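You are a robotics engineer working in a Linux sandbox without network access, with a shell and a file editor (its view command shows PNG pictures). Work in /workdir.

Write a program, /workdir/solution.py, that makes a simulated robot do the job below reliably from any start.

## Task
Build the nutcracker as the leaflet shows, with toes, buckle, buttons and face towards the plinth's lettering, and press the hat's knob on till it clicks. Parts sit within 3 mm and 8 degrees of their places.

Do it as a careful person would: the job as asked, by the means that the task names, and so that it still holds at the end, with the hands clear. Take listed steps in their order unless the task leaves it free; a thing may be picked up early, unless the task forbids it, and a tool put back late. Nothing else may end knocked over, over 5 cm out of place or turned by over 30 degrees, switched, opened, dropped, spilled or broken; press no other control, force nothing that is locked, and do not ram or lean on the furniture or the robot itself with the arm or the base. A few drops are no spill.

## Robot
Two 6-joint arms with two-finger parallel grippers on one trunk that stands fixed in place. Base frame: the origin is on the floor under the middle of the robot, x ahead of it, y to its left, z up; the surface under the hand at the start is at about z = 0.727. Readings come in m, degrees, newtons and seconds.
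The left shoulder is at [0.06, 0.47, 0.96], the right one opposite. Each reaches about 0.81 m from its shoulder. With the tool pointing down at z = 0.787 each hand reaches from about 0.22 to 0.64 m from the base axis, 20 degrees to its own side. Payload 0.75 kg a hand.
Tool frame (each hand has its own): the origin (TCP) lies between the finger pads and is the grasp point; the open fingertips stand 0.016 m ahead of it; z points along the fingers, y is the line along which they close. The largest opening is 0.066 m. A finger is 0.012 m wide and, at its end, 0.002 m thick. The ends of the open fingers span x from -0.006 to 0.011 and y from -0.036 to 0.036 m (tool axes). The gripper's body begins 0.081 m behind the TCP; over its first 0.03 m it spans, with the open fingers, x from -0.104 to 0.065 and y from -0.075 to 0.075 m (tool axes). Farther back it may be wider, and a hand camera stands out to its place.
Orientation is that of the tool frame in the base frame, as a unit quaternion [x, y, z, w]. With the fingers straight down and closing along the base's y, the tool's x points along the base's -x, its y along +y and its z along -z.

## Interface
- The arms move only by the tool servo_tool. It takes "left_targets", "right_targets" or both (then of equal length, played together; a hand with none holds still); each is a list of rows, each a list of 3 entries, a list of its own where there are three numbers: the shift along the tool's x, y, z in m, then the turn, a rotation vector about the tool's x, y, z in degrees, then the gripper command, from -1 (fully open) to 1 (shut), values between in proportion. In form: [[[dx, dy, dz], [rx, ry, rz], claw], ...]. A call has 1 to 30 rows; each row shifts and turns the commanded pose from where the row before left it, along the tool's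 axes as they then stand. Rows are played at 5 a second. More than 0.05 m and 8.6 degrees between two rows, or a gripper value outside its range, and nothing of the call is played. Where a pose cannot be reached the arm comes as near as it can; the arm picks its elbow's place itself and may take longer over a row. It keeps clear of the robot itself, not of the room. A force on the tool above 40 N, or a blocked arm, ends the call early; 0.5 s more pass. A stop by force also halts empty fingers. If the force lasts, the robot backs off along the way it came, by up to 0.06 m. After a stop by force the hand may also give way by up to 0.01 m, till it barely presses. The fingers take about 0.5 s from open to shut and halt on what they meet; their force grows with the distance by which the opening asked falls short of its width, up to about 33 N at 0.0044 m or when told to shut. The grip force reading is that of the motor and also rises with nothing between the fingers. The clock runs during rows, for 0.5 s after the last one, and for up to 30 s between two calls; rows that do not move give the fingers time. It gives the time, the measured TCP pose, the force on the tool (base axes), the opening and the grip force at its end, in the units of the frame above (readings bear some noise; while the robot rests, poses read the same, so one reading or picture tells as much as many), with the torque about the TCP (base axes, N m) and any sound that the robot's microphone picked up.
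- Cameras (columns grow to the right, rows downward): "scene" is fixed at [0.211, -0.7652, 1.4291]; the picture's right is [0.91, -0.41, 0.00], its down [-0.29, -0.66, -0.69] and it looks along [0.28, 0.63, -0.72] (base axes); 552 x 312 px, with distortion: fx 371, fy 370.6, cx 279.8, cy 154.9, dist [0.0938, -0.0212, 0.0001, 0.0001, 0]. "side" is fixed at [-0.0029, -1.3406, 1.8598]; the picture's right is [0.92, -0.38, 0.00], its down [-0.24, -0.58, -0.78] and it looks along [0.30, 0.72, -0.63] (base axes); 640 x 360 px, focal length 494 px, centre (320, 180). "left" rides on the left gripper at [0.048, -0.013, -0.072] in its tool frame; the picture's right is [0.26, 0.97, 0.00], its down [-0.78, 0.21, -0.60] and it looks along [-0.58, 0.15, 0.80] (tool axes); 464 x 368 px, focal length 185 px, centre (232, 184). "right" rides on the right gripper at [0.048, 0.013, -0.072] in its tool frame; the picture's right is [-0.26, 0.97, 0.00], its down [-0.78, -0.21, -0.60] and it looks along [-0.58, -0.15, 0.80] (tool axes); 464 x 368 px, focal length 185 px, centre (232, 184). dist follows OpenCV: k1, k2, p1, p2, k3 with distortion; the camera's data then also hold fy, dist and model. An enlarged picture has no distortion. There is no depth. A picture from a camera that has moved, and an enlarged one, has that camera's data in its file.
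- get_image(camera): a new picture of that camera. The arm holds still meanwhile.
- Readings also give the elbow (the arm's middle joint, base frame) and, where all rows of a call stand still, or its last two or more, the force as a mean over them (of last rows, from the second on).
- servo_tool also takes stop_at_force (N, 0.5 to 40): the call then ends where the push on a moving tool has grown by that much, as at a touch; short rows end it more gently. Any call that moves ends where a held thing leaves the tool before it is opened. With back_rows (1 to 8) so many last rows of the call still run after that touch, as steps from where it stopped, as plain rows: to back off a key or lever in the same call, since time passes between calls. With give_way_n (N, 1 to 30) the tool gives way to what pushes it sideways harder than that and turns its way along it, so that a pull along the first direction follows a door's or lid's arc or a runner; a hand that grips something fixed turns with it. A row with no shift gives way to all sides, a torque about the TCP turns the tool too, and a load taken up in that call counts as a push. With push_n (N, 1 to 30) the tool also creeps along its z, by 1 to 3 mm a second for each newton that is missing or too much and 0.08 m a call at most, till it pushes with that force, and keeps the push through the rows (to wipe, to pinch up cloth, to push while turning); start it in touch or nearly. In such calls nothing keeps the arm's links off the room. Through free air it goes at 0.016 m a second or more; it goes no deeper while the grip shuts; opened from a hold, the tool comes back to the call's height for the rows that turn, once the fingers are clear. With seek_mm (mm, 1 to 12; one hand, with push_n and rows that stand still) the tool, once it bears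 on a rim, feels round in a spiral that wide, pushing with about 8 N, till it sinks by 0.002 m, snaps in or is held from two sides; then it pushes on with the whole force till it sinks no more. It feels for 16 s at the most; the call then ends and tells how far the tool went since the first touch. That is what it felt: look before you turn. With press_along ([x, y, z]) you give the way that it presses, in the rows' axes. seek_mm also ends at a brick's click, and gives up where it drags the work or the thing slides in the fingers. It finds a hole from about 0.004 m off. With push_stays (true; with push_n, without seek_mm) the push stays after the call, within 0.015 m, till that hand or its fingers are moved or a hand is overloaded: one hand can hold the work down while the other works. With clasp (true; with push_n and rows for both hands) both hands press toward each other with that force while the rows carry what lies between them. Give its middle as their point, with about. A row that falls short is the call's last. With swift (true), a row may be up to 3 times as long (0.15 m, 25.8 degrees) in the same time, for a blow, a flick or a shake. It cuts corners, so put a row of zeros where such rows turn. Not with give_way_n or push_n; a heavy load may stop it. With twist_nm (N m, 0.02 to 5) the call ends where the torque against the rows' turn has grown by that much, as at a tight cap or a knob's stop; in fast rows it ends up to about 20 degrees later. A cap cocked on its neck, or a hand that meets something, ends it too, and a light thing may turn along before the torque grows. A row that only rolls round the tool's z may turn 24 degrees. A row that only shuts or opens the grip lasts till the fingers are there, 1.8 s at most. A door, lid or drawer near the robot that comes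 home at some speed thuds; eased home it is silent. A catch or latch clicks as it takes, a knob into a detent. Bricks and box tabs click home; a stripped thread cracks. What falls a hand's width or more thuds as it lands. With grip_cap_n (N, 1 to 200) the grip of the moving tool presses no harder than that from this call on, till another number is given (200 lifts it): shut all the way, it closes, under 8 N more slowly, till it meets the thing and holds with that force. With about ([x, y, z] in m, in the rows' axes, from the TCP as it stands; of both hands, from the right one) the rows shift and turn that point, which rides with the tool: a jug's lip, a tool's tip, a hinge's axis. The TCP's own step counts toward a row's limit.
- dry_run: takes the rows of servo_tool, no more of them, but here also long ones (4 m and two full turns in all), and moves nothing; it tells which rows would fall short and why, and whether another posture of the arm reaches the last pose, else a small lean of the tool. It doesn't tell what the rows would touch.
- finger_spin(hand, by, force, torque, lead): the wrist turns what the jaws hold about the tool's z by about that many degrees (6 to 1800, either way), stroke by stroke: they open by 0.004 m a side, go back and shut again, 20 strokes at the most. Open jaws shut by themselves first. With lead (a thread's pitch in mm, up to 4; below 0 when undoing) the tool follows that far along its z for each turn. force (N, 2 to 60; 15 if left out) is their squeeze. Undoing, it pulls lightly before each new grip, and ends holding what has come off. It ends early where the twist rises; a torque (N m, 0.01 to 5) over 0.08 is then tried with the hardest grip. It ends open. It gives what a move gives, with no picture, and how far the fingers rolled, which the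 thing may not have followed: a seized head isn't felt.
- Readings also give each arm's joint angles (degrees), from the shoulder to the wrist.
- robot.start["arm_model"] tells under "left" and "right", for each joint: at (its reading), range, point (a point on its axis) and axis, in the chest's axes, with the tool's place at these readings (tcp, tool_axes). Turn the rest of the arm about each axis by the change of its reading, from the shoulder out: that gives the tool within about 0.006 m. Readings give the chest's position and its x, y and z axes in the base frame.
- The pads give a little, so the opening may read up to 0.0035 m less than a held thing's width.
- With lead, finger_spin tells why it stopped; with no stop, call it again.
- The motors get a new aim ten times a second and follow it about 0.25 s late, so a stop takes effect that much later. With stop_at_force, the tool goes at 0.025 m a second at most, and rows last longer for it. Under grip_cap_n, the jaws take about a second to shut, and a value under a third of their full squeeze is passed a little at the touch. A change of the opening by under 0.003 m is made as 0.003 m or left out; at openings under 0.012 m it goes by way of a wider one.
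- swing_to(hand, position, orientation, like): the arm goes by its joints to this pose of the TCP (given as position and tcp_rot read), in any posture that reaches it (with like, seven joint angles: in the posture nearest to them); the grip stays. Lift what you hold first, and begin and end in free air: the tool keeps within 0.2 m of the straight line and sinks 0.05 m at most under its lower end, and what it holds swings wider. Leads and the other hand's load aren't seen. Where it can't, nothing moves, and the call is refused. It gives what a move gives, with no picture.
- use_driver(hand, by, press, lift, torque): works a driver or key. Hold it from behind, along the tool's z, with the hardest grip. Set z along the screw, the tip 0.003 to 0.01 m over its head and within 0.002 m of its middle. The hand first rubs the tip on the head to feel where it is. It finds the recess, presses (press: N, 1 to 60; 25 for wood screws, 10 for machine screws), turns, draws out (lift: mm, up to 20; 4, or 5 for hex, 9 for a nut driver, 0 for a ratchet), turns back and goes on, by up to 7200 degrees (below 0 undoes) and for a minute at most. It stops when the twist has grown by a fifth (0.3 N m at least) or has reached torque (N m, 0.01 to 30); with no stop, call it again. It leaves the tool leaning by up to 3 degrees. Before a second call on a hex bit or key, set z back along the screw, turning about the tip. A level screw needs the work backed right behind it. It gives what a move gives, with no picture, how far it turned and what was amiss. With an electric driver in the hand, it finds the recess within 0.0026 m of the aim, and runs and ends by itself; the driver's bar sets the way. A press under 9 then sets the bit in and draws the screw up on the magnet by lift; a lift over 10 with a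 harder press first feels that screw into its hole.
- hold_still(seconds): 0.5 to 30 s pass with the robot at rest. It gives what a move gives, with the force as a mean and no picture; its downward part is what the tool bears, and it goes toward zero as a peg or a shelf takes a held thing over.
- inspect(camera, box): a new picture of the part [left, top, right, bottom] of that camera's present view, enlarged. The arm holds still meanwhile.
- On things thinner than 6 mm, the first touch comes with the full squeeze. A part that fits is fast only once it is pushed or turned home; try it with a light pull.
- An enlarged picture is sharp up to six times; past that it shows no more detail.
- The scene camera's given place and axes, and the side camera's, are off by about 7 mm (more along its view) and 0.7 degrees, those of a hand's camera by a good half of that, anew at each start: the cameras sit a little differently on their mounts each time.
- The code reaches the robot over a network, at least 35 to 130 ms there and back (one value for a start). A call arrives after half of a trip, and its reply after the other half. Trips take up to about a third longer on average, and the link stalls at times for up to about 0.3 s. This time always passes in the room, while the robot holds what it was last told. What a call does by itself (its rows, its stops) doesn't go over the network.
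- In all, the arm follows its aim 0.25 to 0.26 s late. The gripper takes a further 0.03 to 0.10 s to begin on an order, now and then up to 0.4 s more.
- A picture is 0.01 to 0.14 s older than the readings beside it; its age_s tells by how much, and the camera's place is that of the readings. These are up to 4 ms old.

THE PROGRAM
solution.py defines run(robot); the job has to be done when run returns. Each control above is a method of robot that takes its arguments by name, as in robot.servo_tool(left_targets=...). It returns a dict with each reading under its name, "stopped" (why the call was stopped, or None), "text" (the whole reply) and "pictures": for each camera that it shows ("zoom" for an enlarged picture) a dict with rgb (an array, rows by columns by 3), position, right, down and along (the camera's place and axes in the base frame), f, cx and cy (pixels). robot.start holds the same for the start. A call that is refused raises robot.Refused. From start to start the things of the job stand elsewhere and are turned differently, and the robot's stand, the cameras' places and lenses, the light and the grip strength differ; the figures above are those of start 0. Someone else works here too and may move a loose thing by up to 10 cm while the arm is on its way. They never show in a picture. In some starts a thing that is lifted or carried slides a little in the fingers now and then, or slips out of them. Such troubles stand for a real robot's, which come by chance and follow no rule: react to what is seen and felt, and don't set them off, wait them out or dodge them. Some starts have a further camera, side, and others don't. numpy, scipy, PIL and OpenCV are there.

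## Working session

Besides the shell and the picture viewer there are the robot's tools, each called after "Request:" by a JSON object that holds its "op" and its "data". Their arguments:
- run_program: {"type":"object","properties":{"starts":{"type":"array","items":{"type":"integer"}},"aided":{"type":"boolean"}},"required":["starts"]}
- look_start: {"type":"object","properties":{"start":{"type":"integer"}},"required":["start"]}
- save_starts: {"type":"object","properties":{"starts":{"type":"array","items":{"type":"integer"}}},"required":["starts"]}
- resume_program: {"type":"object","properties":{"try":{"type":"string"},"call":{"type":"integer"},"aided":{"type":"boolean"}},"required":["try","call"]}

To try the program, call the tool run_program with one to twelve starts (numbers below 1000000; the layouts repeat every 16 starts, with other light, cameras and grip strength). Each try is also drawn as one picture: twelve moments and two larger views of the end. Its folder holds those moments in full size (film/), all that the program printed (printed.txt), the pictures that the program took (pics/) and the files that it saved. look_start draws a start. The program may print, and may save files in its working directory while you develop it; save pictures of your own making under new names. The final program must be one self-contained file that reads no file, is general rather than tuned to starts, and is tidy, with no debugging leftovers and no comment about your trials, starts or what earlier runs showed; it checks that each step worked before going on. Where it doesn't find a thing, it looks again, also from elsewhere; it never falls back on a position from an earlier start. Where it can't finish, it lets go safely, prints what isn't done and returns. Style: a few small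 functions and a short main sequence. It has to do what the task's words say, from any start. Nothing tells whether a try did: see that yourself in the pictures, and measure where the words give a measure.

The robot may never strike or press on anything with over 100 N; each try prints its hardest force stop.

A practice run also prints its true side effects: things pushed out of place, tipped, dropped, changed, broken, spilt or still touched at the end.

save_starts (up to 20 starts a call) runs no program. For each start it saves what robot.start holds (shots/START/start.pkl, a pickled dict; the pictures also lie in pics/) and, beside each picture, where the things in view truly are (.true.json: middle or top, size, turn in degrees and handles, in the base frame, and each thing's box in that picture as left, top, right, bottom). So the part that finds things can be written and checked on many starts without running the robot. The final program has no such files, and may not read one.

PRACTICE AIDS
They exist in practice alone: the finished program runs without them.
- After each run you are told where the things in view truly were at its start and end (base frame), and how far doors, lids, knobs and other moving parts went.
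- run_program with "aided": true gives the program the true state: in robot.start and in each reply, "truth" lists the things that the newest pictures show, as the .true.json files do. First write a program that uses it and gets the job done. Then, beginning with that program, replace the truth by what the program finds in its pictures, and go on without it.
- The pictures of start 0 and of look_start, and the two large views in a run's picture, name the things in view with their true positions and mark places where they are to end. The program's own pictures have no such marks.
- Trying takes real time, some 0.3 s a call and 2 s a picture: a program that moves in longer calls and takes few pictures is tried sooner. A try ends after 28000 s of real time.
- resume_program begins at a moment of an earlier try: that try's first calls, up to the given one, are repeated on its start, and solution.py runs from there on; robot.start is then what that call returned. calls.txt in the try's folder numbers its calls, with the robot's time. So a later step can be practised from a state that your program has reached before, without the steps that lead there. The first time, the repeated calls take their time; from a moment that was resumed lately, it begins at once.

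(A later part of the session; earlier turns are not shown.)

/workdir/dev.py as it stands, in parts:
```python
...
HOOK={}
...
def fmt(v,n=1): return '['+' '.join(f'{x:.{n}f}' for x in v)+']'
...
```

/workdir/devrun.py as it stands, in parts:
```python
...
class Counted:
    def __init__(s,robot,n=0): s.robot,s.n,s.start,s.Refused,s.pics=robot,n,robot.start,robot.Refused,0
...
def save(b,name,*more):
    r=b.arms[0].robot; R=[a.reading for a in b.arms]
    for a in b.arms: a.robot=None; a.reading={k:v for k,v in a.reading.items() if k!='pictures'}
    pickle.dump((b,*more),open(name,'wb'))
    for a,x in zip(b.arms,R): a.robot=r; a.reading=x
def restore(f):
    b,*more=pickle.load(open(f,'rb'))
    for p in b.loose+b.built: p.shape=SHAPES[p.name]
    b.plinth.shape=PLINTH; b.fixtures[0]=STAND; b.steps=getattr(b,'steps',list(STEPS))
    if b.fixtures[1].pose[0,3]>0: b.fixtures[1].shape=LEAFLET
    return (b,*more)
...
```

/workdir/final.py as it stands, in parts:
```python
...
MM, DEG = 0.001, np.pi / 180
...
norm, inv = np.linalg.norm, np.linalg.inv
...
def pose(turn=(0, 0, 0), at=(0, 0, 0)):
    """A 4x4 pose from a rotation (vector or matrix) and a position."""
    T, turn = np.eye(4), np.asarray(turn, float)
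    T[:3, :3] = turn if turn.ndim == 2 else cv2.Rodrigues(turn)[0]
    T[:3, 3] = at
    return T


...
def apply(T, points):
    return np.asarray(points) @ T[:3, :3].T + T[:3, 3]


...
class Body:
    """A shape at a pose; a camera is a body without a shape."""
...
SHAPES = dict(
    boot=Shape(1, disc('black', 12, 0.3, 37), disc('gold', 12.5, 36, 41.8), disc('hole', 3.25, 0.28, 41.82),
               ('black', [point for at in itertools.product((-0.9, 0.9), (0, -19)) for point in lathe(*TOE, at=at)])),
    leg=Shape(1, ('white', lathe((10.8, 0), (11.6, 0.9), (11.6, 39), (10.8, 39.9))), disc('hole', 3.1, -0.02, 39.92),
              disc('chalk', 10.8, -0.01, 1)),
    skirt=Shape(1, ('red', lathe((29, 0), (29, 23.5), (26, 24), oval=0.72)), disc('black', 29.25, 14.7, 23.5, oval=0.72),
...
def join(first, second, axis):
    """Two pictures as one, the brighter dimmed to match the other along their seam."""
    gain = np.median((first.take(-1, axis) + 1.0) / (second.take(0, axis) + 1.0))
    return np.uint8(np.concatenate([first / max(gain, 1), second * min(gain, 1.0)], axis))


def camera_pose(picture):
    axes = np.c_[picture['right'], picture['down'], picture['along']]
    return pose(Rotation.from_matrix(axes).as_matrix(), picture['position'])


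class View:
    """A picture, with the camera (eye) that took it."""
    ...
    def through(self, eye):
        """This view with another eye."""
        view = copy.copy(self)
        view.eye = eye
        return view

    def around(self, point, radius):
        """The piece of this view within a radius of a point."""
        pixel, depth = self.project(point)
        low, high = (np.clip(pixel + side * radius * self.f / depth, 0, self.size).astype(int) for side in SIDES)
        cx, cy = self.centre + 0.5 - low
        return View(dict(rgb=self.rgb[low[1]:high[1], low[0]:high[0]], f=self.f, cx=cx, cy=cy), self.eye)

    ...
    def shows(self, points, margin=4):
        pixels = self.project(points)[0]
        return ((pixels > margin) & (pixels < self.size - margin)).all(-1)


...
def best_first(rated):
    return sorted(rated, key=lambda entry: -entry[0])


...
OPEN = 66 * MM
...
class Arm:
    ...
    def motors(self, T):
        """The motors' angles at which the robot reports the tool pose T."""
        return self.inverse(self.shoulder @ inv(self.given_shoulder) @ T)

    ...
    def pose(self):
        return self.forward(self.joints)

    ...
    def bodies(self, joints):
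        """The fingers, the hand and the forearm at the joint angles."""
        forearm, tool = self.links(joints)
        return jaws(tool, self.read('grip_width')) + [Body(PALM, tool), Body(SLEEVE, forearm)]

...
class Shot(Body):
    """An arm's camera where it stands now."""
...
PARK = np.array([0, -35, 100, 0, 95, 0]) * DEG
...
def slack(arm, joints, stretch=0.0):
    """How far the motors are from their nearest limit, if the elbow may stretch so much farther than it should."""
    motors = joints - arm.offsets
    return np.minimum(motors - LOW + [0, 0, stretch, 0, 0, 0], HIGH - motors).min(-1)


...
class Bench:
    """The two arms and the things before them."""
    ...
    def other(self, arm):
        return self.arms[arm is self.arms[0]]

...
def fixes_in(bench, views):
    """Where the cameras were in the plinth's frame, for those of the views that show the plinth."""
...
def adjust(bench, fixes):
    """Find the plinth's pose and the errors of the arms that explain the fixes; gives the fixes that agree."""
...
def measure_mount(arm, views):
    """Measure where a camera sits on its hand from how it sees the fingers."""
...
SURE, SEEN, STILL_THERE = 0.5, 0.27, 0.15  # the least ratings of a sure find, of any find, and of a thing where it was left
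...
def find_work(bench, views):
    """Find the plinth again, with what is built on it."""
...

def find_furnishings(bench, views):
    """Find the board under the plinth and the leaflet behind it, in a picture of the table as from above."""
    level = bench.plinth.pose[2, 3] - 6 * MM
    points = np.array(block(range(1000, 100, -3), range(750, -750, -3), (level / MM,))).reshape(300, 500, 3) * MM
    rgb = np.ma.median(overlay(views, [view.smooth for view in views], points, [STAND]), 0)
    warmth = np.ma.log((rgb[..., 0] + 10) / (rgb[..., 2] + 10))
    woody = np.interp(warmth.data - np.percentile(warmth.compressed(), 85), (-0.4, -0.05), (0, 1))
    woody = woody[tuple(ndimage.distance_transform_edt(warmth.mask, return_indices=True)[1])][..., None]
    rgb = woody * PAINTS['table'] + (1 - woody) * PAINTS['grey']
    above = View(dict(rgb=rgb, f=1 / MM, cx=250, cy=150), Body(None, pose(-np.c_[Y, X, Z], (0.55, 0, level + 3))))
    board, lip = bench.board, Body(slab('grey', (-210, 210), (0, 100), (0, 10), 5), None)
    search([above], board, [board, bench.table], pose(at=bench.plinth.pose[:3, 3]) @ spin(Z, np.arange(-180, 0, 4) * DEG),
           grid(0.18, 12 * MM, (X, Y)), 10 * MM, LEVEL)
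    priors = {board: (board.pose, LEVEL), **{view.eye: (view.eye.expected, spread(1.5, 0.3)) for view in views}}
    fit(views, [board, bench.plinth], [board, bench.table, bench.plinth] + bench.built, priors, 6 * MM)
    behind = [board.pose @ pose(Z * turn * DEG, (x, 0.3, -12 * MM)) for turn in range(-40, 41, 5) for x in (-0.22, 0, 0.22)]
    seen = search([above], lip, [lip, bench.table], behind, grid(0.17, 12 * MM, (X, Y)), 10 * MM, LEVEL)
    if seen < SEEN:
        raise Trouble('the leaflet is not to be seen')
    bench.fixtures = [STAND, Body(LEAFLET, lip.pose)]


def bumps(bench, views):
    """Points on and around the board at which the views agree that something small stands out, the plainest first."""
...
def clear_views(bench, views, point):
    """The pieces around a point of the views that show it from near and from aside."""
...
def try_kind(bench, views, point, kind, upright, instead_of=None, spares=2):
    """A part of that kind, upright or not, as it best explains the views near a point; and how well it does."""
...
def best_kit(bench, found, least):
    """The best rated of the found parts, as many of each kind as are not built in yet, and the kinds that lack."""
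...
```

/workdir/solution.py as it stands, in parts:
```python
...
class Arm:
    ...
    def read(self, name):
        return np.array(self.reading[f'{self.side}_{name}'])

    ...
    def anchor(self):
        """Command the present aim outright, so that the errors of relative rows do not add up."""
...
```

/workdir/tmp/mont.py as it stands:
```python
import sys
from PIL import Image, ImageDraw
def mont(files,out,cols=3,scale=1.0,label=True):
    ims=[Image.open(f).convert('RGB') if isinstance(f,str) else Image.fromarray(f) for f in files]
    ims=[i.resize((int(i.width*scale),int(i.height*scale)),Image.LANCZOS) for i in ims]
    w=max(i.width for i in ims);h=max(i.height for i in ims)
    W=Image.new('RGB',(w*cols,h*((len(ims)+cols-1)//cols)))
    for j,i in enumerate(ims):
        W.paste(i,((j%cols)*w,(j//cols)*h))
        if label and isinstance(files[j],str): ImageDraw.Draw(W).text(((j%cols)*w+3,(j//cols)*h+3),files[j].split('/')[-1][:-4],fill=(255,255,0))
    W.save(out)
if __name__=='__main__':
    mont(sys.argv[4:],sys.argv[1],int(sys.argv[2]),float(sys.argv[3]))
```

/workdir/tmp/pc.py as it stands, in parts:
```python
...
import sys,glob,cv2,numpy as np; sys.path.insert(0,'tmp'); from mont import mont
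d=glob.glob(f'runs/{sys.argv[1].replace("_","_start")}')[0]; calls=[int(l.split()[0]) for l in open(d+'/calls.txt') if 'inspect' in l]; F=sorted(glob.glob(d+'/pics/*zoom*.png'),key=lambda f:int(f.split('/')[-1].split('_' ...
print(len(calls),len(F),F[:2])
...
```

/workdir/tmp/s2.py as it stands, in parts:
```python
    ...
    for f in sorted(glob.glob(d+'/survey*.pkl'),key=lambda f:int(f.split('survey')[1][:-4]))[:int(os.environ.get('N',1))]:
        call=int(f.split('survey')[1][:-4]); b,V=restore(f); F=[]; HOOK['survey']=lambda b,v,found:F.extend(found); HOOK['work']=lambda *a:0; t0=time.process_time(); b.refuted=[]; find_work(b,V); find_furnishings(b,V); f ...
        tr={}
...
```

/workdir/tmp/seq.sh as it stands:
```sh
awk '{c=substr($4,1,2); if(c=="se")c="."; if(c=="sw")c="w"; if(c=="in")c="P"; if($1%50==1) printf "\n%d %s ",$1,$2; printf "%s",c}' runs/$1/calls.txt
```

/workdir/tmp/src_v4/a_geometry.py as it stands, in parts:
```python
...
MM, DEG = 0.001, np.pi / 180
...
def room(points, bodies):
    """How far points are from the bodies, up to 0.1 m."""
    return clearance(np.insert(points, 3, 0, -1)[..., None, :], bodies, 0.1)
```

```bash
cd /workdir && cat devrun.py | head -120; cat dev.py | head -60; sh tmp/seq.sh 052_start422 | head -c 1500
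```

```text
import sys; sys.path.insert(0,'/workdir')
import dev
from dev import *
TRUTH=[]
def verdict(things):
    P=[t for t in things if 'plinth' in t['name']][0]; T=pose(Z*P['yaw']*DEG,P['centre'])@pose(at=-.0625*Z); base={'plinth':pose()}; out=[]; ok=True
    for k,on,seat,e in STEPS:
        S=base[on]@pose(at=np.array(seat)*MM); base.setdefault(k,S); m=apply(T@S,SHAPES[k].middle)
        t=min([t for t in things if t['name'].endswith(k)],key=lambda t:norm(t['centre']-m),default=None)
        if t is None: out.append(k+'?'); continue
        d=norm(t['centre']-m)*1000; y=(t['yaw']-P['yaw']+180)%360-180 if k in KEYED else 0; ok&=d<3 and abs(y)<8 and t['tilt']<8
        out.append(f'{k[:2]}{d:.0f}'+f'/{y:+.0f}'*(k in KEYED)+f't{t["tilt"]}'*(t['tilt']>1))
    return ('OK ' if ok else 'FAIL ')+' '.join(out)
class Counted:
    def __init__(s,robot,n=0): s.robot,s.n,s.start,s.Refused,s.pics=robot,n,robot.start,robot.Refused,0
    def servo_tool(s,**k): s.n+=1; return s.robot.servo_tool(**k)
    def swing_to(s,**k): s.n+=1; return s.robot.swing_to(**k)
    def inspect(s,**k): s.n+=1; s.pics+=1; r=s.robot.inspect(**k); TRUTH.append((NOBS[0]+1,s.n,r.get('truth'))); return r
def save(b,name,*more):
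    r=b.arms[0].robot; R=[a.reading for a in b.arms]
    for a in b.arms: a.robot=None; a.reading={k:v for k,v in a.reading.items() if k!='pictures'}
    pickle.dump((b,*more),open(name,'wb'))
    for a,x in zip(b.arms,R): a.robot=r; a.reading=x
def restore(f):
    b,*more=pickle.load(open(f,'rb'))
    for p in b.loose+b.built: p.shape=SHAPES[p.name]
    b.plinth.shape=PLINTH; b.fixtures[0]=STAND; b.steps=getattr(b,'steps',list(STEPS))
    if b.fixtures[1].pose[0,3]>0: b.fixtures[1].shape=LEAFLET
    return (b,*more)
def run(robot):
    out,sys.stdout=sys.stdout,open('log.txt','w')
    R=Counted(robot); t0=time.time(); add0,survey0=dev.add_part,dev.survey
    def add(b):
        save(b,f'state{R.n}.pkl'); print(f'== {len(b.built)} {b.step[0]} call {R.n} pics {R.pics} t {max(a.reading["time"] for a in b.arms):.0f} cpu {time.process_time():.0f} wall {time.time()-t0:.0f}',flush=True)
        if len(b.built)>=STOP[0] and R.pics: raise SystemExit
        HOOK['keep']=lambda n,*m:save(b,n,*m); add0(b)
    def sur(b,views):
        save(b,f'survey{R.n}.pkl',views); NS.append(len(b.built))
        if len(NS)>6 or NS[1:].count(len(b.built))>2: raise SystemExit
        HOOK['keep']=lambda n,*m:save(b,n,*m); survey0(b,views)
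    dev.add_part,dev.survey=add,sur; STOP=[99]; NS=[]
    if robot.start['time']>1 and 'fresh' in open('/workdir/resume.txt').read():
        STOP=[int(open('/workdir/resume.txt').read().split()[1])]
        for c in ('left','right'): R.start['pictures'][c]=robot.get_image(camera=c)['pictures'][c]; R.start['arm_model'][c]['at']=R.start[c+'_joint angles']
    elif robot.start['time']>1:
        f,*stop=open('/workdir/resume.txt').read().split(); b=restore(f)[0]; R.n=int(f.split('state')[-1][:-4]); STOP=[int(x) for x in stop] or STOP
        for a in b.arms: a.robot=R
        dev.Bench,B0=(lambda r:(setattr(dev,'Bench',B0),b)[1]),dev.Bench; dev.calibrate=lambda b:None
        dev.survey=lambda b,v:v and sur(b,v)
        if len(STOP)>1: dev.clear_hands=lambda b:sys.exit()
    try: dev.run(R)
    except SystemExit: pass
    except Exception:
        import traceback; traceback.print_exc(file=out); print('CRASH')
    pickle.dump((LAG,TRUTH),open('lag.pkl','wb'))
    if 'truth' in robot.start: print('VERDICT',verdict(sum((robot.get_image(camera=c)['truth'] for c in ('scene','left','right')),[])))
    print(f'== end call {R.n} pics {R.pics} cpu {time.process_time():.0f} wall {time.time()-t0:.0f} mem {__import__("resource").getrusage(0).ru_maxrss>>10}',flush=True); sys.stdout=out
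import pickle,sys,glob,time,os
os.environ['OPENBLAS_NUM_THREADS']='1'
sys.path.insert(0,'/workdir/tmp')
from mont import mont
import kin
for f in sorted(glob.glob('/workdir/src/[a-y]_*.py')): exec(compile(open(f).read(),f,'exec'))
def draw(view,outlines=None,scale=1,bodies=None,scene=None):
    im=cv2.resize(view.rgb,None,fx=scale,fy=scale,interpolation=cv2.INTER_CUBIC)
    if outlines is None: outlines=outlines_of([view],bodies,scene or bodies,0.0005)
    for o in outlines:
        if o.view is view:
            px=view.project(apply(o.body.pose,o.points))[0]; w=o.match(1.0)[1]
            for p,k in zip(px,w):
                cv2.circle(im,tuple((((p+.5)*scale-.5)*16).astype(int).tolist()),10,(0,255,0) if k>0.3 else (255,0,255),-1,cv2.LINE_AA,4)
    return im
def tpose(t):
    return pose(Z*t['yaw']*DEG,[*t['centre'][:2],t['foot_top_z'][0]])
from scipy.spatial import cKDTree
def psolve(outlines,priors,widths,makers,params,psig=3.0,free=None):
    """makers: {body: fn(params)->Shape}"""
    names=[k for k in params if free is None or k in free]
    cache={}
    def dshape(fn):
        if fn not in cache:
            class Spy(dict):
                used=set()
                def __getitem__(s,k): s.used.add(k); return dict.__getitem__(s,k)
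            sp=Spy(params); sp.used=set(); S=fn(sp); d={}
            for k in names:
                if k in sp.used:
                    S2=fn({**params,k:params[k]+0.003}); dist,j=cKDTree(np.c_[S2.points,1e-3*(S2.left+S2.right)]).query(np.c_[S.points,1e-3*(S.left+S.right)])
                    d[k]=(S2.points[j]-S.points)/0.003*(dist<2e-5)[:,None]
            cache[fn]=d
        return cache[fn]
    slot={b:np.arange(6*i,6*i+6) for i,b in enumerate(priors)}; n0=6*len(slot); N=n0+len(names); tot=np.zeros(len(names))
    for width in widths:
        H=np.zeros((N,N));g=np.zeros(N)
        for b,(T,W) in priors.items(): H[np.ix_(slot[b],slot[b])]=W; g[slot[b]]=W@offset(b.pose,T)
        H[n0:,n0:]=np.eye(len(names))/psig**2; g[n0:]=-tot/psig**2
        for o in outlines:
            px=max(0.8,width*o.scale); miss,w=o.match(px); sl=o.slopes(); slope=sl[0][:,:3]; J=[];I=[]
            for b,sg in zip((o.body,o.view.eye),sl):
                if b in slot: J.append(sg); I+=list(slot[b])
            if o.body in makers:
                for k,d in dshape(makers[o.body]).items(): J.append(((slope@o.body.pose[:3,:3])*d[o.index]).sum(1)[:,None]); I.append(n0+names.index(k))
            if not J: continue
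            J=np.hstack(J); A=J.T*w/px**2; H[np.ix_(I,I)]+=A@J; g[I]+=A@miss
        st=np.linalg.solve(H,g); tot+=st[n0:]
        for b in priors: b.pose=moved(b.pose,st[slot[b]])
        for o in outlines:
            if o.body in makers:
                for k,d in dshape(makers[o.body]).items(): o.points=o.points+d[o.index]*st[n0+names.index(k)]
    for k,t in zip(names,tot): params[k]+=t
    S={fn:fn(params) for fn in set(makers.values())}
    for b,fn in makers.items(): b.shape=S[fn]
    return dict(zip(names,np.sqrt(np.diag(inv(H))[n0:])))
HOOK={}
def trace(what,*a):
    if what in HOOK: return HOOK[what](*a)
    print(what,*[round(float(x),3) if isinstance(x,(float,np.floating)) else x for x in a],flush=True)

1 4.4 .w..wPPPP..wPPPP.wPPPP.wPPPP.wPPPP..w..wPPPP..wPPP
51 68.4 P.wPPPP.wPPPP.wPPPP.w..wP....wP..wP.wP.wP.w..wP.wP
101 152.6 ..wP..wP.wP....wP..w.wP...wP..wP.w..wP..w.wP.....P
151 305.9 ..........w.wPPPP...PPPP..........................
201 375.3 .....w.wP.w..wP.wPPPP..w...wP...wP....wP.....P....
251 483.1 ..P....w............w..wP..w..wP..wP.....P......P.
301 578.4 ....w...........w..wP..w..wP..w..wP......P.......w
351 698.4 .wPPPP...PPPP..........................w...wP..w.w
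401 764.1 P..wPPPP..w.wP.w.wP.wPPPP.w..wP..w..wP.wP......P..
451 857.4 .....w.wPPPP...PPPP........................wPPPP.w
501 924.7 ..wP..w..wP...wP......P.........w.wPPPP..PPPP.....
551 1006.6 ............wPPPP.w..wP.wP...wP......P..........w.
601 1094.8 .wPPPP..PPPP................w...wP...wP..wPPPP..w.
651 1180.6 ..wP...wP..wP......P.......w..wPPPP..PPPP.........
701 1251.0 ...w...wP..w..wP.wPPPP..w...wP..wP....wP......P...
751 1345.6 ........w.wPPPP..PPPP..................wPPPP.w...w
801 1419.2 P.wP...wP......P..........w.wPPPP...PPPP..........
851 1489.5 .............wPPPP.w.wP..w..wP..w..wPPPP..wPPPP.wP
901 1566.1 PPP.wPPPP.wPPPP..w..wPPPP..wPPPP.wPPPP.wPPPP.wPPPP
951 1654.8 ..w..wPPPP..wPPPP.wPPPP.wPPPP.wPPPP..w..wPPPP..wPP
1001 1722.7 PP.wPPPP.wPPPP.wPPPP..w..wPPPP..wPPPP.wPPPP.wPPPP.
1051 1812.4 wPPPP..w..wPPPP..wPPPP.wPPPP.wPPPP.wPPPP..wP.wP.wP
1101 1915.2 .....wP..w..wPPPP..wPPPP.wPPPP.wPPPP.wPPPP..w..wPP
1151 1996.6 PP..wPPPP.wPPPP.wPPPP.wPPPP..w..wPPPP..wPPPP.wPPPP
1201 2090.8 .wPPPP.wPPPP
```

```bash
cd /workdir && cat > tmp/off.py <<'EOF'
"""rebuild the bench and the tours of an unaided run from its pictures"""
from devrun import *
import json
def load(d,start):
    S=pickle.load(open(f'shots/{start}/start.pkl','rb'))
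    class R: start=S
    b=Bench(R)
    calls=[int(l.split()[0]) for l in open(d+'/calls.txt') if 'inspect' in l]; F=sorted(glob.glob(d+'/pics/*zoom*.png'),key=lambda f:int(f.split('/')[-1].split('_')[0]))
    def pic(c):
        f=F[calls.index(c)]; p=json.load(open(f[:-3]+'json')); p['rgb']=cv2.imread(f)[...,::-1].copy(); return p
    def shot(arm,p):
        s=Shot.__new__(Shot); s.arm=arm; s.in_the_way=b.other(arm).bodies(PARK); s.motors=arm.motors(camera_pose(p)@inv(arm.given_mount)); s.width=OPEN
        Body.__init__(s,None,s.expected); s.frame=arm.lens.through(s); return s
    def pano(arm,c):
        q=[[pic(c+2*y+x) for x in (0,1)] for y in (0,1)]
        return View({**q[0][0],'rgb':join(*[join(l['rgb'],r['rgb'],1) for l,r in q],0)},shot(arm,q[0][0]))
    def tour(c):
        i=calls.index(c); return [pano(b.arms[k>4],calls[i+4*k]) for k in range(10)]
    def close(arm,c): p=pic(c); return View(p,shot(arm,p))
    return b,calls,tour,close
if __name__=='__main__':
    b,calls,tour,close=load('runs/052_start422',422)
    for k in ('search','adjust','fix','furnishings','bump','survey','face'): HOOK[k]=lambda *a:0
    V=tour(calls[0]); fx=adjust(b,list(fixes_in(b,V))); print(len(fx),[f.shot.arm.side for f in fx],fmt(b.plinth.pose[:3,3],3))
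    for c in calls[40:58]:
        print(c,[fmt(slack(a,close(a,c).eye.motors+a.offsets)/DEG) for a in b.arms],[fmt(close(a,c).eye.motors/DEG,0) for a in b.arms])
EOF
./py tmp/off.py
```

```text
7 ['left', 'left', 'left', 'right', 'right', 'right', 'right'] [0.435 -0.026 0.752]Traceback (most recent call last):
  File "/workdir/tmp/off.py", line 26, in <module>
    print(c,[fmt(slack(a,close(a,c).eye.motors+a.offsets)/DEG) for a in b.arms],[fmt(close(a,c).eye.motors/DEG,0) for a in b.arms])
             ~~~^^^^^^^^^^^^^^^^^^^^^^^^^^^^^^^^^^^^^^^^^^^^^^
  File "/workdir/dev.py", line 64, in fmt
    def fmt(v,n=1): return '['+' '.join(f'{x:.{n}f}' for x in v)+']'
                                                              ^
TypeError: 'numpy.float64' object is not iterable
```

```bash
cd /workdir && sed -i 's|\[fmt(slack(a,close(a,c).eye.motors+a.offsets)/DEG) for a in b.arms\]|fmt([slack(a,close(a,c).eye.motors+a.offsets)/DEG for a in b.arms])|' tmp/off.py && ./py tmp/off.py
```

```text
7 ['left', 'left', 'left', 'right', 'right', 'right', 'right'] [0.435 -0.026 0.752]
75 [19.4 45.4] ['[91 50 61 -57 82 98]', '[92 24 110 -65 66 111]']
81 [-12.8 11.5] ['[75 74 11 -43 128 46]', '[38 2 136 111 19 -84]']
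85 [-12.8 23.0] ['[55 62 11 -7 128 -70]', '[40 39 47 21 85 132]']
88 [-16.0 40.6] ['[64 72 11 -32 140 -64]', '[29 20 103 63 49 69]']
91 [-12.8 6.8] ['[76 66 11 -46 126 -62]', '[57 -3 122 -16 15 159]']
97 [10.8 48.8] ['[86 57 35 -50 93 157]', '[83 11 114 -62 57 18]']
100 [15.7 -12.8] ['[73 2 121 -61 27 156]', '[81 67 11 -47 121 -1]']
104 [4.8 -22.8] ['[25 58 39 52 89 167]', '[53 74 11 -13 146 -130]']
108 [34.9 -20.1] ['[29 8 129 89 43 -36]', '[71 74 11 -37 144 16]']
111 [11.9 -12.8] ['[39 13 86 25 53 160]', '[64 62 11 -31 131 -112]']
117 [9.6 53.4] ['[90 60 37 -66 95 -127]', '[90 16 119 -78 69 -32]']
123 [-12.8 11.4] ['[68 76 11 -30 88 55]', '[39 20 118 -41 19 58]']
128 [-12.8 22.7] ['[69 79 11 -41 117 178]', '[15 23 124 99 31 137]']
132 [-12.8 39.0] ['[67 73 11 -6 119 125]', '[31 15 113 30 47 -79]']
138 [15.6 16.3] ['[59 44 68 29 40 156]', '[61 51 54 -18 107 -85]']
144 [-12.8 31.5] ['[61 73 11 14 84 107]', '[53 38 79 -5 81 -21]']
150 [-12.8 29.2] ['[62 77 11 15 80 106]', '[52 40 85 -5 74 -21]']
164 [-12.8 29.7] ['[56 65 11 -16 122 -72]', '[45 40 56 17 68 133]']
```

```bash
cd /workdir && cat > tmp/off2.py <<'EOF'
import sys; sys.path.insert(0,'tmp')
from off import *
b,calls,tour,close=load('runs/052_start422',422)
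for k in ('search','adjust','fix','furnishings','bump','survey','face'): HOOK[k]=lambda *a:0
V=tour(calls[0]); fx=adjust(b,list(fixes_in(b,V)))
fx+=list(fixes_in(b,[close(b.arms[1],c) for c in (75,81,85,88,91)]+[close(b.arms[0],c) for c in (97,100,104,108,111)]))
for a in b.arms: measure_mount(a,V)
fx=adjust(b,fx); print(len(fx),fmt(b.plinth.pose[:3,3],3))
while len(b.built)<8:
    k,base,seat,_=b.step; b.built.append(Body(SHAPES[k],base.pose@seat,k))
for a in b.arms: a.robot=None
for c in (887,957,1029):
    V=tour([x for x in calls if x>=c][0]); find_work(b,V); find_furnishings(b,V); save(b,f'tmp/s422_{c}.pkl',V)
b,V=restore('tmp/s422_887.pkl')
H=np.array([.319,-.036,.778])
P=bumps(b,V); print([(i,fmt(p[:2],3),round(norm(p[:2]-H[:2])*1000)) for i,p in enumerate(P) if norm(p[:2]-H[:2])<.08])
mont([cv2.resize(v.around(H,.11).rgb,(300,300)) for v in V if v.shows(H)]+[cv2.resize(v.rgb,(300,300)) for v in clear_views(b,V,np.r_[H[:2],b.board.pose[2,3]+.006])],'tmp/o.jpg',5,1)
EOF
./py tmp/off2.py
```

```text
17 [0.435 -0.027 0.751]
work 0.65 [-0.6 -0.3 -0.1]
work 0.658 [-0.0 0.1 0.1]Traceback (most recent call last):
  File "/workdir/tmp/off2.py", line 13, in <module>
    V=tour([x for x in calls if x>=c][0]); find_work(b,V); find_furnishings(b,V); save(b,f'tmp/s422_{c}.pkl',V)
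  File "/workdir/tmp/off.py", line 18, in tour
    i=calls.index(c); return [pano(b.arms[k>4],calls[i+4*k]) for k in range(10)]
                              ~~~~^^^^^^^^^^^^^^^^^^^^^^^^^^
  File "/workdir/tmp/off.py", line 15, in pano
    q=[[pic(c+2*y+x) for x in (0,1)] for y in (0,1)]
        ~~~^^^^^^^^^
  File "/workdir/tmp/off.py", line 10, in pic
    f=F[calls.index(c)]; p=json.load(open(f[:-3]+'json')); p['rgb']=cv2.imread(f)[...,::-1].copy(); return p
        ~~~~~~~~~~~^^^
ValueError: 1031 is not in list
```

```bash
cd /workdir && sed -i 's/(887,957,1029)/(887,957,1027)/' tmp/off2.py && ./py tmp/off2.py
```

```text
17 [0.435 -0.027 0.751]
work 0.65 [-0.6 -0.3 -0.1]
work 0.658 [-0.0 0.1 0.1]
work 0.657 [0.0 0.3 -0.1]
[(0, '[0.392 -0.012]', 77), (2, '[0.299 -0.082]', 50)]
```

View /workdir/tmp/o.jpg

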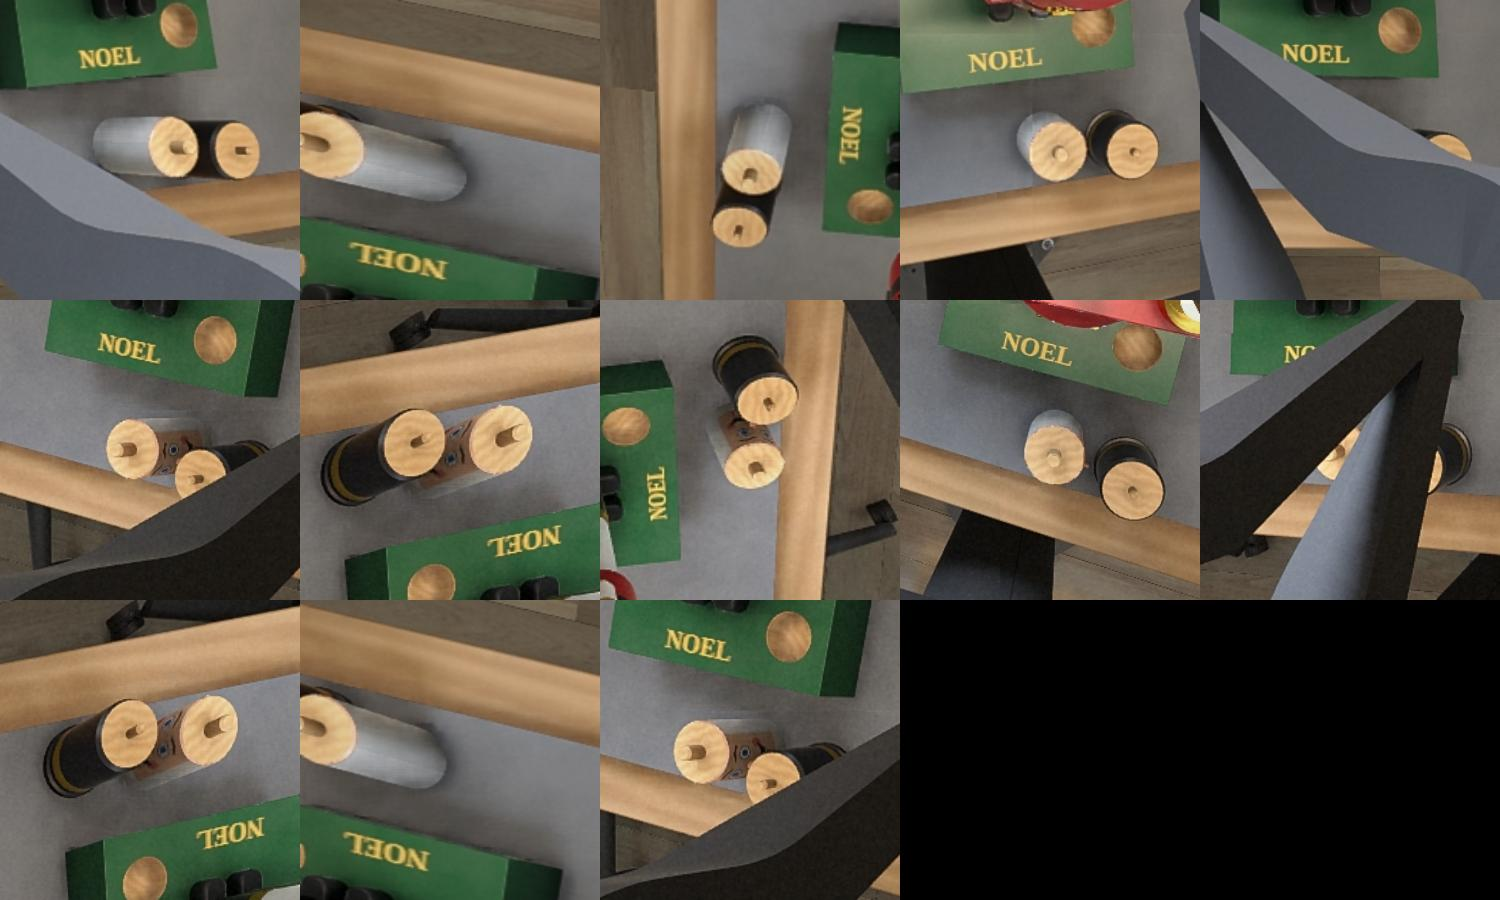

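```bash
cd /workdir && cat > tmp/off3.py <<'EOF'
import sys; sys.path.insert(0,'tmp')
from off import *
for k in ('search','adjust','fix','furnishings','survey','face'): HOOK[k]=lambda *a:0
ims=[]
for c in (887,957,1027):
    b,V=restore(f'tmp/s422_{c}.pkl'); S=[]; HOOK['bump']=S.append
    H=np.array([.319,-.036,.778]); P=bumps(b,V); s=S[0]
    im=cv2.resize(cv2.applyColorMap(np.uint8(np.clip(s*80,0,255)),cv2.COLORMAP_JET)[...,::-1],None,fx=3,fy=3)
    def px(p): l=apply(inv(b.board.pose),p); return int((l[1]*1000+240)/4*3),int((l[0]*1000+520)/4*3)
    for i,p in enumerate(P): cv2.putText(im,str(i),px(p),0,.4,(255,255,255),1)
    cv2.circle(im,px(H),15,(255,0,255),1); x,y=px(H); print(len(P),s[y//3,x//3]); ims.append(im)
    pt=np.r_[H[:2],b.board.pose[2,3]+.006]; print(try_kind(b,clear_views(b,V,pt),pt,'head',True)[0])
mont(ims,'tmp/o.jpg',3,1)
EOF
./py tmp/off3.py; ls runs/*/survey*.pkl 2>/dev/null | wc -l; ls runs | tail -40 | tr '\n' ' '
```

```text
45 3.0269424858892817
0.48037955226655493
45 2.9842810578745107
0.5153614735909111
45 2.900342678410844
0.5561292872850414
141
041_start232 042_start232 042_start264 042_start280 042_start296 042_start329 042_start330 042_start331 042_start332 043_start296 044_start232 045_start400 045_start401 045_start402 045_start403 045_start404 045_start405 045_start406 045_start407 046_start405 047_start405 048_start405 049_start405 050_start405 051_start408 051_start409 051_start410 051_start411 051_start412 051_start413 051_start414 051_start415 052_start416 052_start417 052_start418 052_start419 052_start420 052_start421 052_start422 052_start423 
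```

View /workdir/tmp/o.jpg

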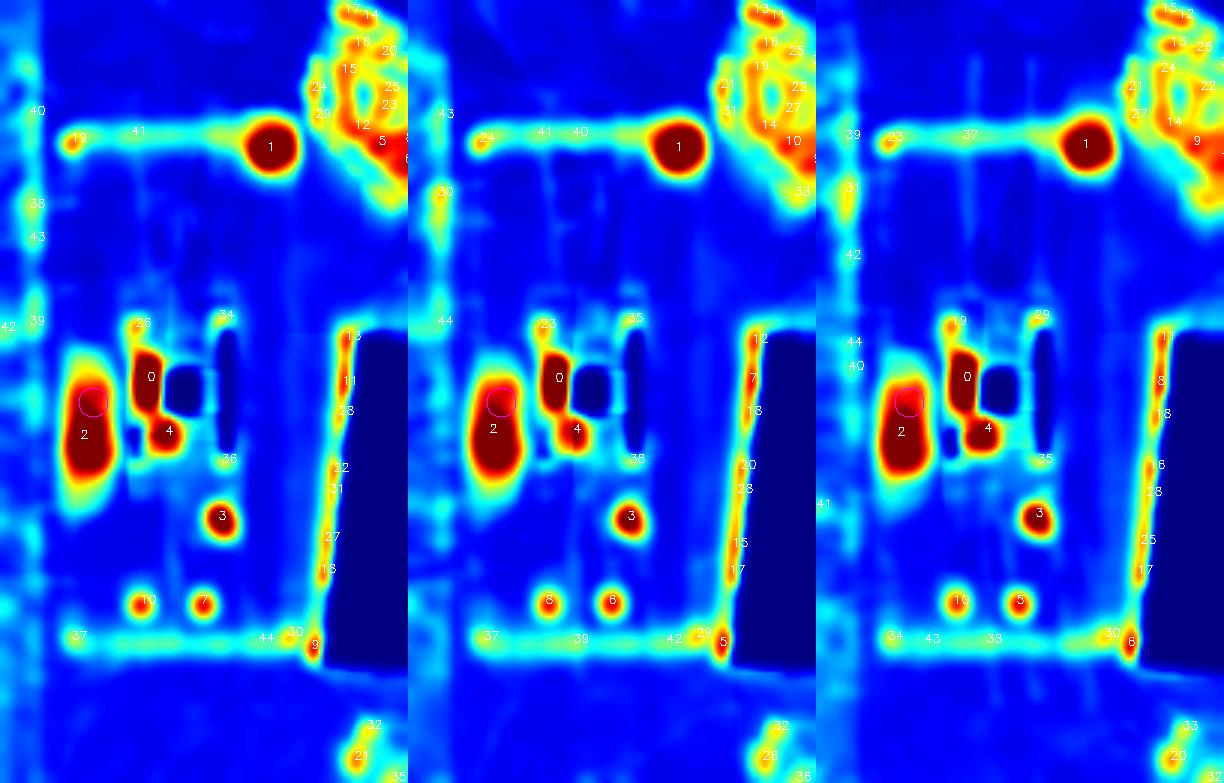

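```bash
cd /workdir && ls -la runs/*/survey*.pkl | awk '{print $5,$9}' | sed 's|runs/||; s|/survey| |' | awk '{printf "%s:%s ", $2,$3}' | sed 's/_start/_/g; s/.pkl//g'
```

```text
026_4:115 029_37:112 029_37:265 029_37:341 029_37:418 029_56:276 029_56:562 029_56:643 029_56:725 030_34:113 030_34:191 030_34:705 030_34:798 030_37:110 030_37:1193 030_37:390 030_42:119 030_42:938 030_45:119 030_45:344 030_45:567 030_45:647 030_45:725 030_46:116 030_46:348 030_47:129 030_47:273 030_47:656 031_131:118 031_131:485 031_133:117 031_133:974 031_134:124 031_136:138 031_136:753 031_137:223 031_141:122 031_141:714 031_142:116 031_142:994 031_143:114 032_144:122 032_145:139 032_146:113 032_146:1158 032_148:107 032_148:290 032_151:1053 032_151:116 032_151:414 032_154:135 032_155:135 032_156:113 033_161:284 033_165:106 033_165:1212 033_165:1296 033_165:1382 033_166:252 033_166:829 033_168:149 033_168:797 033_169:119 033_169:448 033_173:1100 033_173:1231 033_173:127 033_173:1362 033_173:968 033_174:129 033_175:118 033_175:1368 035_178:112 035_178:232 035_178:340 035_193:255 035_196:110 035_198:120 035_199:113 035_199:556 035_201:115 035_202:131 035_203:122 036_204:107 036_205:112 036_205:210 036_205:343 036_206:118 036_207:117 036_210:116 036_210:451 036_211:117 036_213:1574 036_213:1784 036_213:1994 036_213:240 036_216:138 037_217:113 037_218:115 037_218:924 037_219:1115 037_219:133 037_220:109 037_224:122 037_225:142 037_229:110 037_230:123 040_221:116 040_232:1029 040_232:149 040_232:701 040_232:861 040_241:259 040_245:114 040_248:140 040_248:282 040_248:639 040_248:775 040_248:916 040_312:134 042_232:147 042_232:621 042_232:781 042_232:930 042_264:123 042_280:136 042_296:1049 042_296:1125 042_296:1201 042_296:126 042_329:107 042_330:119 042_331:126 042_331:595 042_332:112 042_332:263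 044_232:1200 044_232:1463 044_232:642 044_232:910 050_405:112 
```

```bash
cd /workdir && cat src/a_geometry.py | sed -n 1,177p | grep -n "def room" -A22; cat > tmp/e1.py <<'EOF'
import sys; sys.path.insert(0,'tmp'); from ed import ed
ed('h','''    """Points on and around the board at which the views agree that something small stands out, the plainest first."""''',
'''    """Where on and around the board the views agree that something stands out: the peaks and the flanks, plainest first."""''',
'''    peaks = (strength == ndimage.maximum_filter(strength, 7)) & (strength > 0.7)
    return points[peaks][np.argsort(-strength[peaks])][:45]
''','''    tops = (strength == ndimage.maximum_filter(strength, 7)) & (strength > 0.7)
    peaks, flanks = list(points[tops][np.argsort(-strength[tops])][:45]), []
    for point in points[strength > 1.8][np.argsort(-strength[strength > 1.8])]:  # close neighbours share a peak
        if norm(peaks + flanks - point, axis=1).min() > 28 * MM:
            flanks.append(point)
    return peaks, flanks[:60]
''',
'''    points = bumps(bench, views)
    for upright, (rank, point) in itertools.product((True, False), enumerate(points)):
        sure, lacking = best_kit(bench, found, np.interp(rank, (10, 24), (SURE, 0.8 * SURE)))
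        if lacking and room(point, sure) > 8 * MM:
            pieces = clear_views(bench, views, point)
            found += [try_kind(bench, pieces, point, kind, upright, spares=spares) for kind in lacking]
''','''    peaks, flanks = bumps(bench, views)
    for points in enumerate(peaks), enumerate(flanks * thorough, len(peaks)):
        for upright, (rank, point) in itertools.product((True, False), points):
            sure, lacking = best_kit(bench, found, np.interp(rank, (10, 24), (SURE, 0.8 * SURE)))
            if lacking and room(point, sure) > 8 * MM:
                pieces = clear_views(bench, views, point)
                found += [try_kind(bench, pieces, point, kind, upright, spares=12 if thorough else 2) for kind in lacking]
''',
'for point in points[:20]','for point in peaks[:20]',
'def find_parts(bench, views, found, spares):','def find_parts(bench, views, found, thorough):',
'find_parts(bench, views, found, 12 if again else 2)','find_parts(bench, views, found, again)',
'''    """1, or less for a part that would be upside down, or sunk in the table, the board or the plinth."""''',
'''    """1, or less for a part that would be upside down, or sunk in the furnishings or the plinth."""''',
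"ground + [bench.plinth] * (part.name != 'drum')","ground + bench.fixtures + [bench.plinth] * (part.name != 'drum')")
EOF
./py tmp/e1.py; cat > tmp/off4.py <<'EOF'
import sys; sys.path.insert(0,'tmp')
from off import *
for k in ('search','adjust','fix','furnishings','survey','face','bump'): HOOK[k]=lambda *a:0
for c in (887,957,1027):
    b,V=restore(f'tmp/s422_{c}.pkl'); H=np.array([.319,-.036,.778]); P,Fl=bumps(b,V); print(len(Fl),[(i,round(norm(p[:2]-H[:2])*1000)) for i,p in enumerate(Fl) if norm(p[:2]-H[:2])<.04])
    for th in (False,True):
        F=[]; t=time.process_time(); find_parts(b,V,F,th); print(c,th,[(p.name,round(r,2),fmt(p.middle,3)) for r,p in best_first(F)[:6]],round(time.process_time()-t))
EOF
./py tmp/off4.py
```

```text
175:def room(points, bodies):
176-    """How far points are from the bodies, up to 0.1 m."""
177-    return clearance(np.insert(points, 3, 0, -1)[..., None, :], bodies, 0.1)
37 [(3, 23), (5, 16), (10, 19), (11, 40), (17, 35)]
887 False [('hat', np.float64(0.6), '[0.311 -0.094 0.776]'), ('drum', np.float64(0.54), '[0.572 0.285 0.769]'), ('knob', np.float64(0.48), '[0.478 -0.206 0.759]'), ('head', np.float64(0.34), '[0.308 -0.094 0.776]'), ('knob', np.float64(0.31), '[0.475 -0.202 0.761]'), ('knob', np.float64(0.31), '[0.392 -0.014 0.786]')] 72
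887 True [('hat', np.float64(0.6), '[0.311 -0.094 0.776]'), ('drum', np.float64(0.54), '[0.572 0.285 0.769]'), ('head', np.float64(0.49), '[0.321 -0.040 0.777]'), ('knob', np.float64(0.48), '[0.478 -0.206 0.759]'), ('head', np.float64(0.34), '[0.308 -0.094 0.776]'), ('knob', np.float64(0.34), '[0.391 -0.006 0.792]')] 122
35 [(4, 17), (7, 33), (9, 13), (11, 30)]
957 False [('hat', np.float64(0.59), '[0.311 -0.094 0.776]'), ('knob', np.float64(0.52), '[0.478 -0.206 0.759]'), ('drum', np.float64(0.5), '[0.572 0.285 0.769]'), ('drum', np.float64(0.5), '[0.572 0.285 0.769]'), ('head', np.float64(0.39), '[0.309 -0.092 0.777]'), ('knob', np.float64(0.35), '[0.476 -0.202 0.761]')] 75
957 True [('hat', np.float64(0.59), '[0.311 -0.094 0.776]'), ('knob', np.float64(0.52), '[0.478 -0.206 0.759]'), ('head', np.float64(0.51), '[0.321 -0.040 0.777]'), ('drum', np.float64(0.5), '[0.572 0.285 0.769]'), ('drum', np.float64(0.5), '[0.572 0.285 0.769]'), ('head', np.float64(0.39), '[0.309 -0.092 0.777]')] 123
40 [(4, 19), (6, 37), (8, 10), (10, 28), (33, 38)]
1027 False [('hat', np.float64(0.61), '[0.311 -0.093 0.776]'), ('drum', np.float64(0.53), '[0.572 0.285 0.769]'), ('knob', np.float64(0.5), '[0.479 -0.205 0.758]'), ('head', np.float64(0.38), '[0.308 -0.092 0.776]'), ('knob', np.float64(0.36), '[0.475 -0.202 0.760]'), ('knob', np.float64(0.24), '[0.414 -0.085 0.791]')] 67
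1027 True [('hat', np.float64(0.61), '[0.311 -0.093 0.776]'), ('head', np.float64(0.56), '[0.321 -0.040 0.777]'), ('drum', np.float64(0.53), '[0.572 0.285 0.769]'), ('knob', np.float64(0.5), '[0.479 -0.205 0.758]'), ('knob', np.float64(0.45), '[0.476 -0.204 0.764]'), ('head', np.float64(0.38), '[0.308 -0.092 0.776]')] 111
```

```bash
cd /workdir && sed -i "s/find_parts(b,V,\[\],int(os.environ.get('S',2)))/find_parts(b,V,[],bool(int(os.environ.get('S',0))))/" tmp/s2.py && (N=9 S=1 nohup ./py tmp/s2.py 044 042_start232 042_start296 040_start248 036_start213 036_start205 033_start173 033_start165 030_start45 029_start56 > tmp/reg1.txt 2>&1 &) ; cat > tmp/e2.py <<'EOF'
s=open('devrun.py').read()
s=s.replace("""        for a in b.arms: a.robot=R
""","""        for a in b.arms: a.robot=R
        if 'offline' in f:
            for a in b.arms: a.reading=robot.start; a.aim=a.joints-a.offsets+a.sag; a.anchor()
""")
open('devrun.py','w').write(s)
from devrun import *
b,V=restore('tmp/s422_887.pkl'); b.loose=[]; save(b,'tmp/offline_state886.pkl')
EOF
./py tmp/e2.py; echo /workdir/tmp/offline_state886.pkl > resume.txt; cp tmp/solution_dev.py solution.py; cat solution.py
```

```text
import sys; sys.path.insert(0,'/workdir')
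from devrun import run
```

Request:
{"op": "resume_program", "data": {"try": "052_start422", "call": 886, "aided": true}}

```text
start 422: the program ran to its end; ended at 2345 s after 445 calls; force stops 0; side effects: none; picture: runs/054_start422/film.png
truly, at the start (base frame, m): green plinth middle [0.433, -0.021, 0.814], turned -93.0 degrees; black boot middle [0.345, -0.159, 0.773], turned 76.0 degrees; white leg middle [0.441, 0.129, 0.772], turned -93.0 degrees; black boot middle [0.626, 0.167, 0.751], turned 80.0 degrees; white leg middle [0.332, 0.213, 0.772], turned -145.0 degrees; belted coat skirt middle [0.526, 0.161, 0.769], turned -103.0 degrees; red chest middle [0.533, -0.195, 0.785], turned -102.0 degrees; red arm middle [0.299, -0.353, 0.779], turned 119.0 degrees; red arm middle [0.344, -0.402, 0.779], turned 24.0 degrees; painted head middle [0.291, 0.021, 0.778], turned -18.0 degrees; tall black hat middle [0.309, -0.089, 0.776], turned 121.0 degrees; blue drum middle [0.566, 0.293, 0.77], turned 98.0 degrees; gold hat knob middle [0.48, -0.198, 0.76], turned -51.0 degrees; grey project board middle [0.433, -0.021, 0.746], turned -93.0 degrees
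truly, at the end (base frame, m): green plinth middle [0.433, -0.021, 0.814], turned -93.0 degrees; black boot middle [0.436, -0.007, 0.803], turned -93.0 degrees; white leg middle [0.443, -0.007, 0.844], turned -53.0 degrees; black boot middle [0.435, -0.035, 0.803], turned -92.0 degrees; white leg middle [0.442, -0.035, 0.844], turned 88.0 degrees; belted coat skirt middle [0.443, -0.021, 0.881], turned -92.0 degrees; red chest middle [0.443, -0.021, 0.921], turned -92.0 degrees; red arm middle [0.444, 0.017, 0.92], turned -139.0 degrees; red arm middle [0.442, -0.06, 0.92], turned 162.0 degrees; painted head middle [0.44, -0.022, 0.969], turned -92.0 degrees; tall black hat middle [0.443, -0.022, 1.009], turned 49.0 degrees; blue drum middle [0.406, -0.075, 0.792], turned 135.0 degrees; gold hat knob middle [0.443, -0.022, 1.037], turned -160.0 degrees
```

```bash
cd /workdir; cat runs/054_start422/printed.txt; grep -E "^==|Trouble|SITS|plan" runs/054_start422/log.txt | cut -c1-150; cat tmp/reg1.txt; pgrep -af s2.py; diff -r src tmp/src_v4 | head -60
```

```text
== 8 head call 888 pics 0 t 1552 cpu 1 wall 1
Trouble: no head is to be seen.
== 8 head call 1038 pics 82 t 1816 cpu 203 wall 381
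plan head:R20(0.9) home
SITS head [0.3 0.0 -0.1 0.5]
== 9 hat call 1117 pics 100 t 1972 cpu 214 wall 557
plan hat:R30(0.6) home
SITS hat [0.4 -0.2 0.3 0.5]
== 10 knob call 1188 pics 116 t 2091 cpu 221 wall 675
plan knob:R70s(3.7) home
SITS knob [-0.2 -0.1 0.1 0.6]
== 11 drum call 1250 pics 132 t 2179 cpu 225 wall 814
plan drum:L40f(1.0) home
SITS drum [-0.3 0.4 0.1 0.7]
== end call 1328 pics 148 cpu 231 wall 1036 mem 403
Traceback (most recent call last):
  File "/workdir/tmp/s2.py", line 5, in <module>
    _,TR=pickle.load(open(d+'/lag.pkl','rb'))
    ^^^^
ValueError: too many values to unpack (expected 2)
diff -r src/h_finding.py tmp/src_v4/h_finding.py
70c70
<     """Where on and around the board the views agree that something stands out: the peaks and the flanks, plainest first."""
---
>     """Points on and around the board at which the views agree that something small stands out, the plainest first."""
80,85c80,81
<     tops = (strength == ndimage.maximum_filter(strength, 7)) & (strength > 0.7)
<     peaks, flanks = list(points[tops][np.argsort(-strength[tops])][:45]), []
<     for point in points[strength > 1.8][np.argsort(-strength[strength > 1.8])]:  # close neighbours share a peak
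<         if norm(peaks + flanks - point, axis=1).min() > 28 * MM:
<             flanks.append(point)
<     return peaks, flanks[:60]
---
>     peaks = (strength == ndimage.maximum_filter(strength, 7)) & (strength > 0.7)
>     return points[peaks][np.argsort(-strength[peaks])][:45]
141c137
<     """1, or less for a part that would be upside down, or sunk in the furnishings or the plinth."""
---
>     """1, or less for a part that would be upside down, or sunk in the table, the board or the plinth."""
143c139
<     sunk = room(part.corners, ground + bench.fixtures + [bench.plinth] * (part.name != 'drum')) < -3 * MM
---
>     sunk = room(part.corners, ground + [bench.plinth] * (part.name != 'drum')) < -3 * MM
179c175
< def find_parts(bench, views, found, thorough):
---
> def find_parts(bench, views, found, spares):
184,190c180,185
<     peaks, flanks = bumps(bench, views)
<     for points in enumerate(peaks), enumerate(flanks * thorough, len(peaks)):
<         for upright, (rank, point) in itertools.product((True, False), points):
<             sure, lacking = best_kit(bench, found, np.interp(rank, (10, 24), (SURE, 0.8 * SURE)))
<             if lacking and room(point, sure) > 8 * MM:
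<                 pieces = clear_views(bench, views, point)
<                 found += [try_kind(bench, pieces, point, kind, upright, spares=12 if thorough else 2) for kind in lacking]
---
>     points = bumps(bench, views)
>     for upright, (rank, point) in itertools.product((True, False), enumerate(points)):
>         sure, lacking = best_kit(bench, found, np.interp(rank, (10, 24), (SURE, 0.8 * SURE)))
>         if lacking and room(point, sure) > 8 * MM:
>             pieces = clear_views(bench, views, point)
>             found += [try_kind(bench, pieces, point, kind, upright, spares=spares) for kind in lacking]
192c187
<     bench.suspects = [Body(SHAPES[kind], pose(at=point)) for kind in lacking for point in peaks[:20]
---
>     bench.suspects = [Body(SHAPES[kind], pose(at=point)) for kind in lacking for point in points[:20]
204c199
<         find_parts(bench, views, found, again)
---
>         find_parts(bench, views, found, 12 if again else 2)
```

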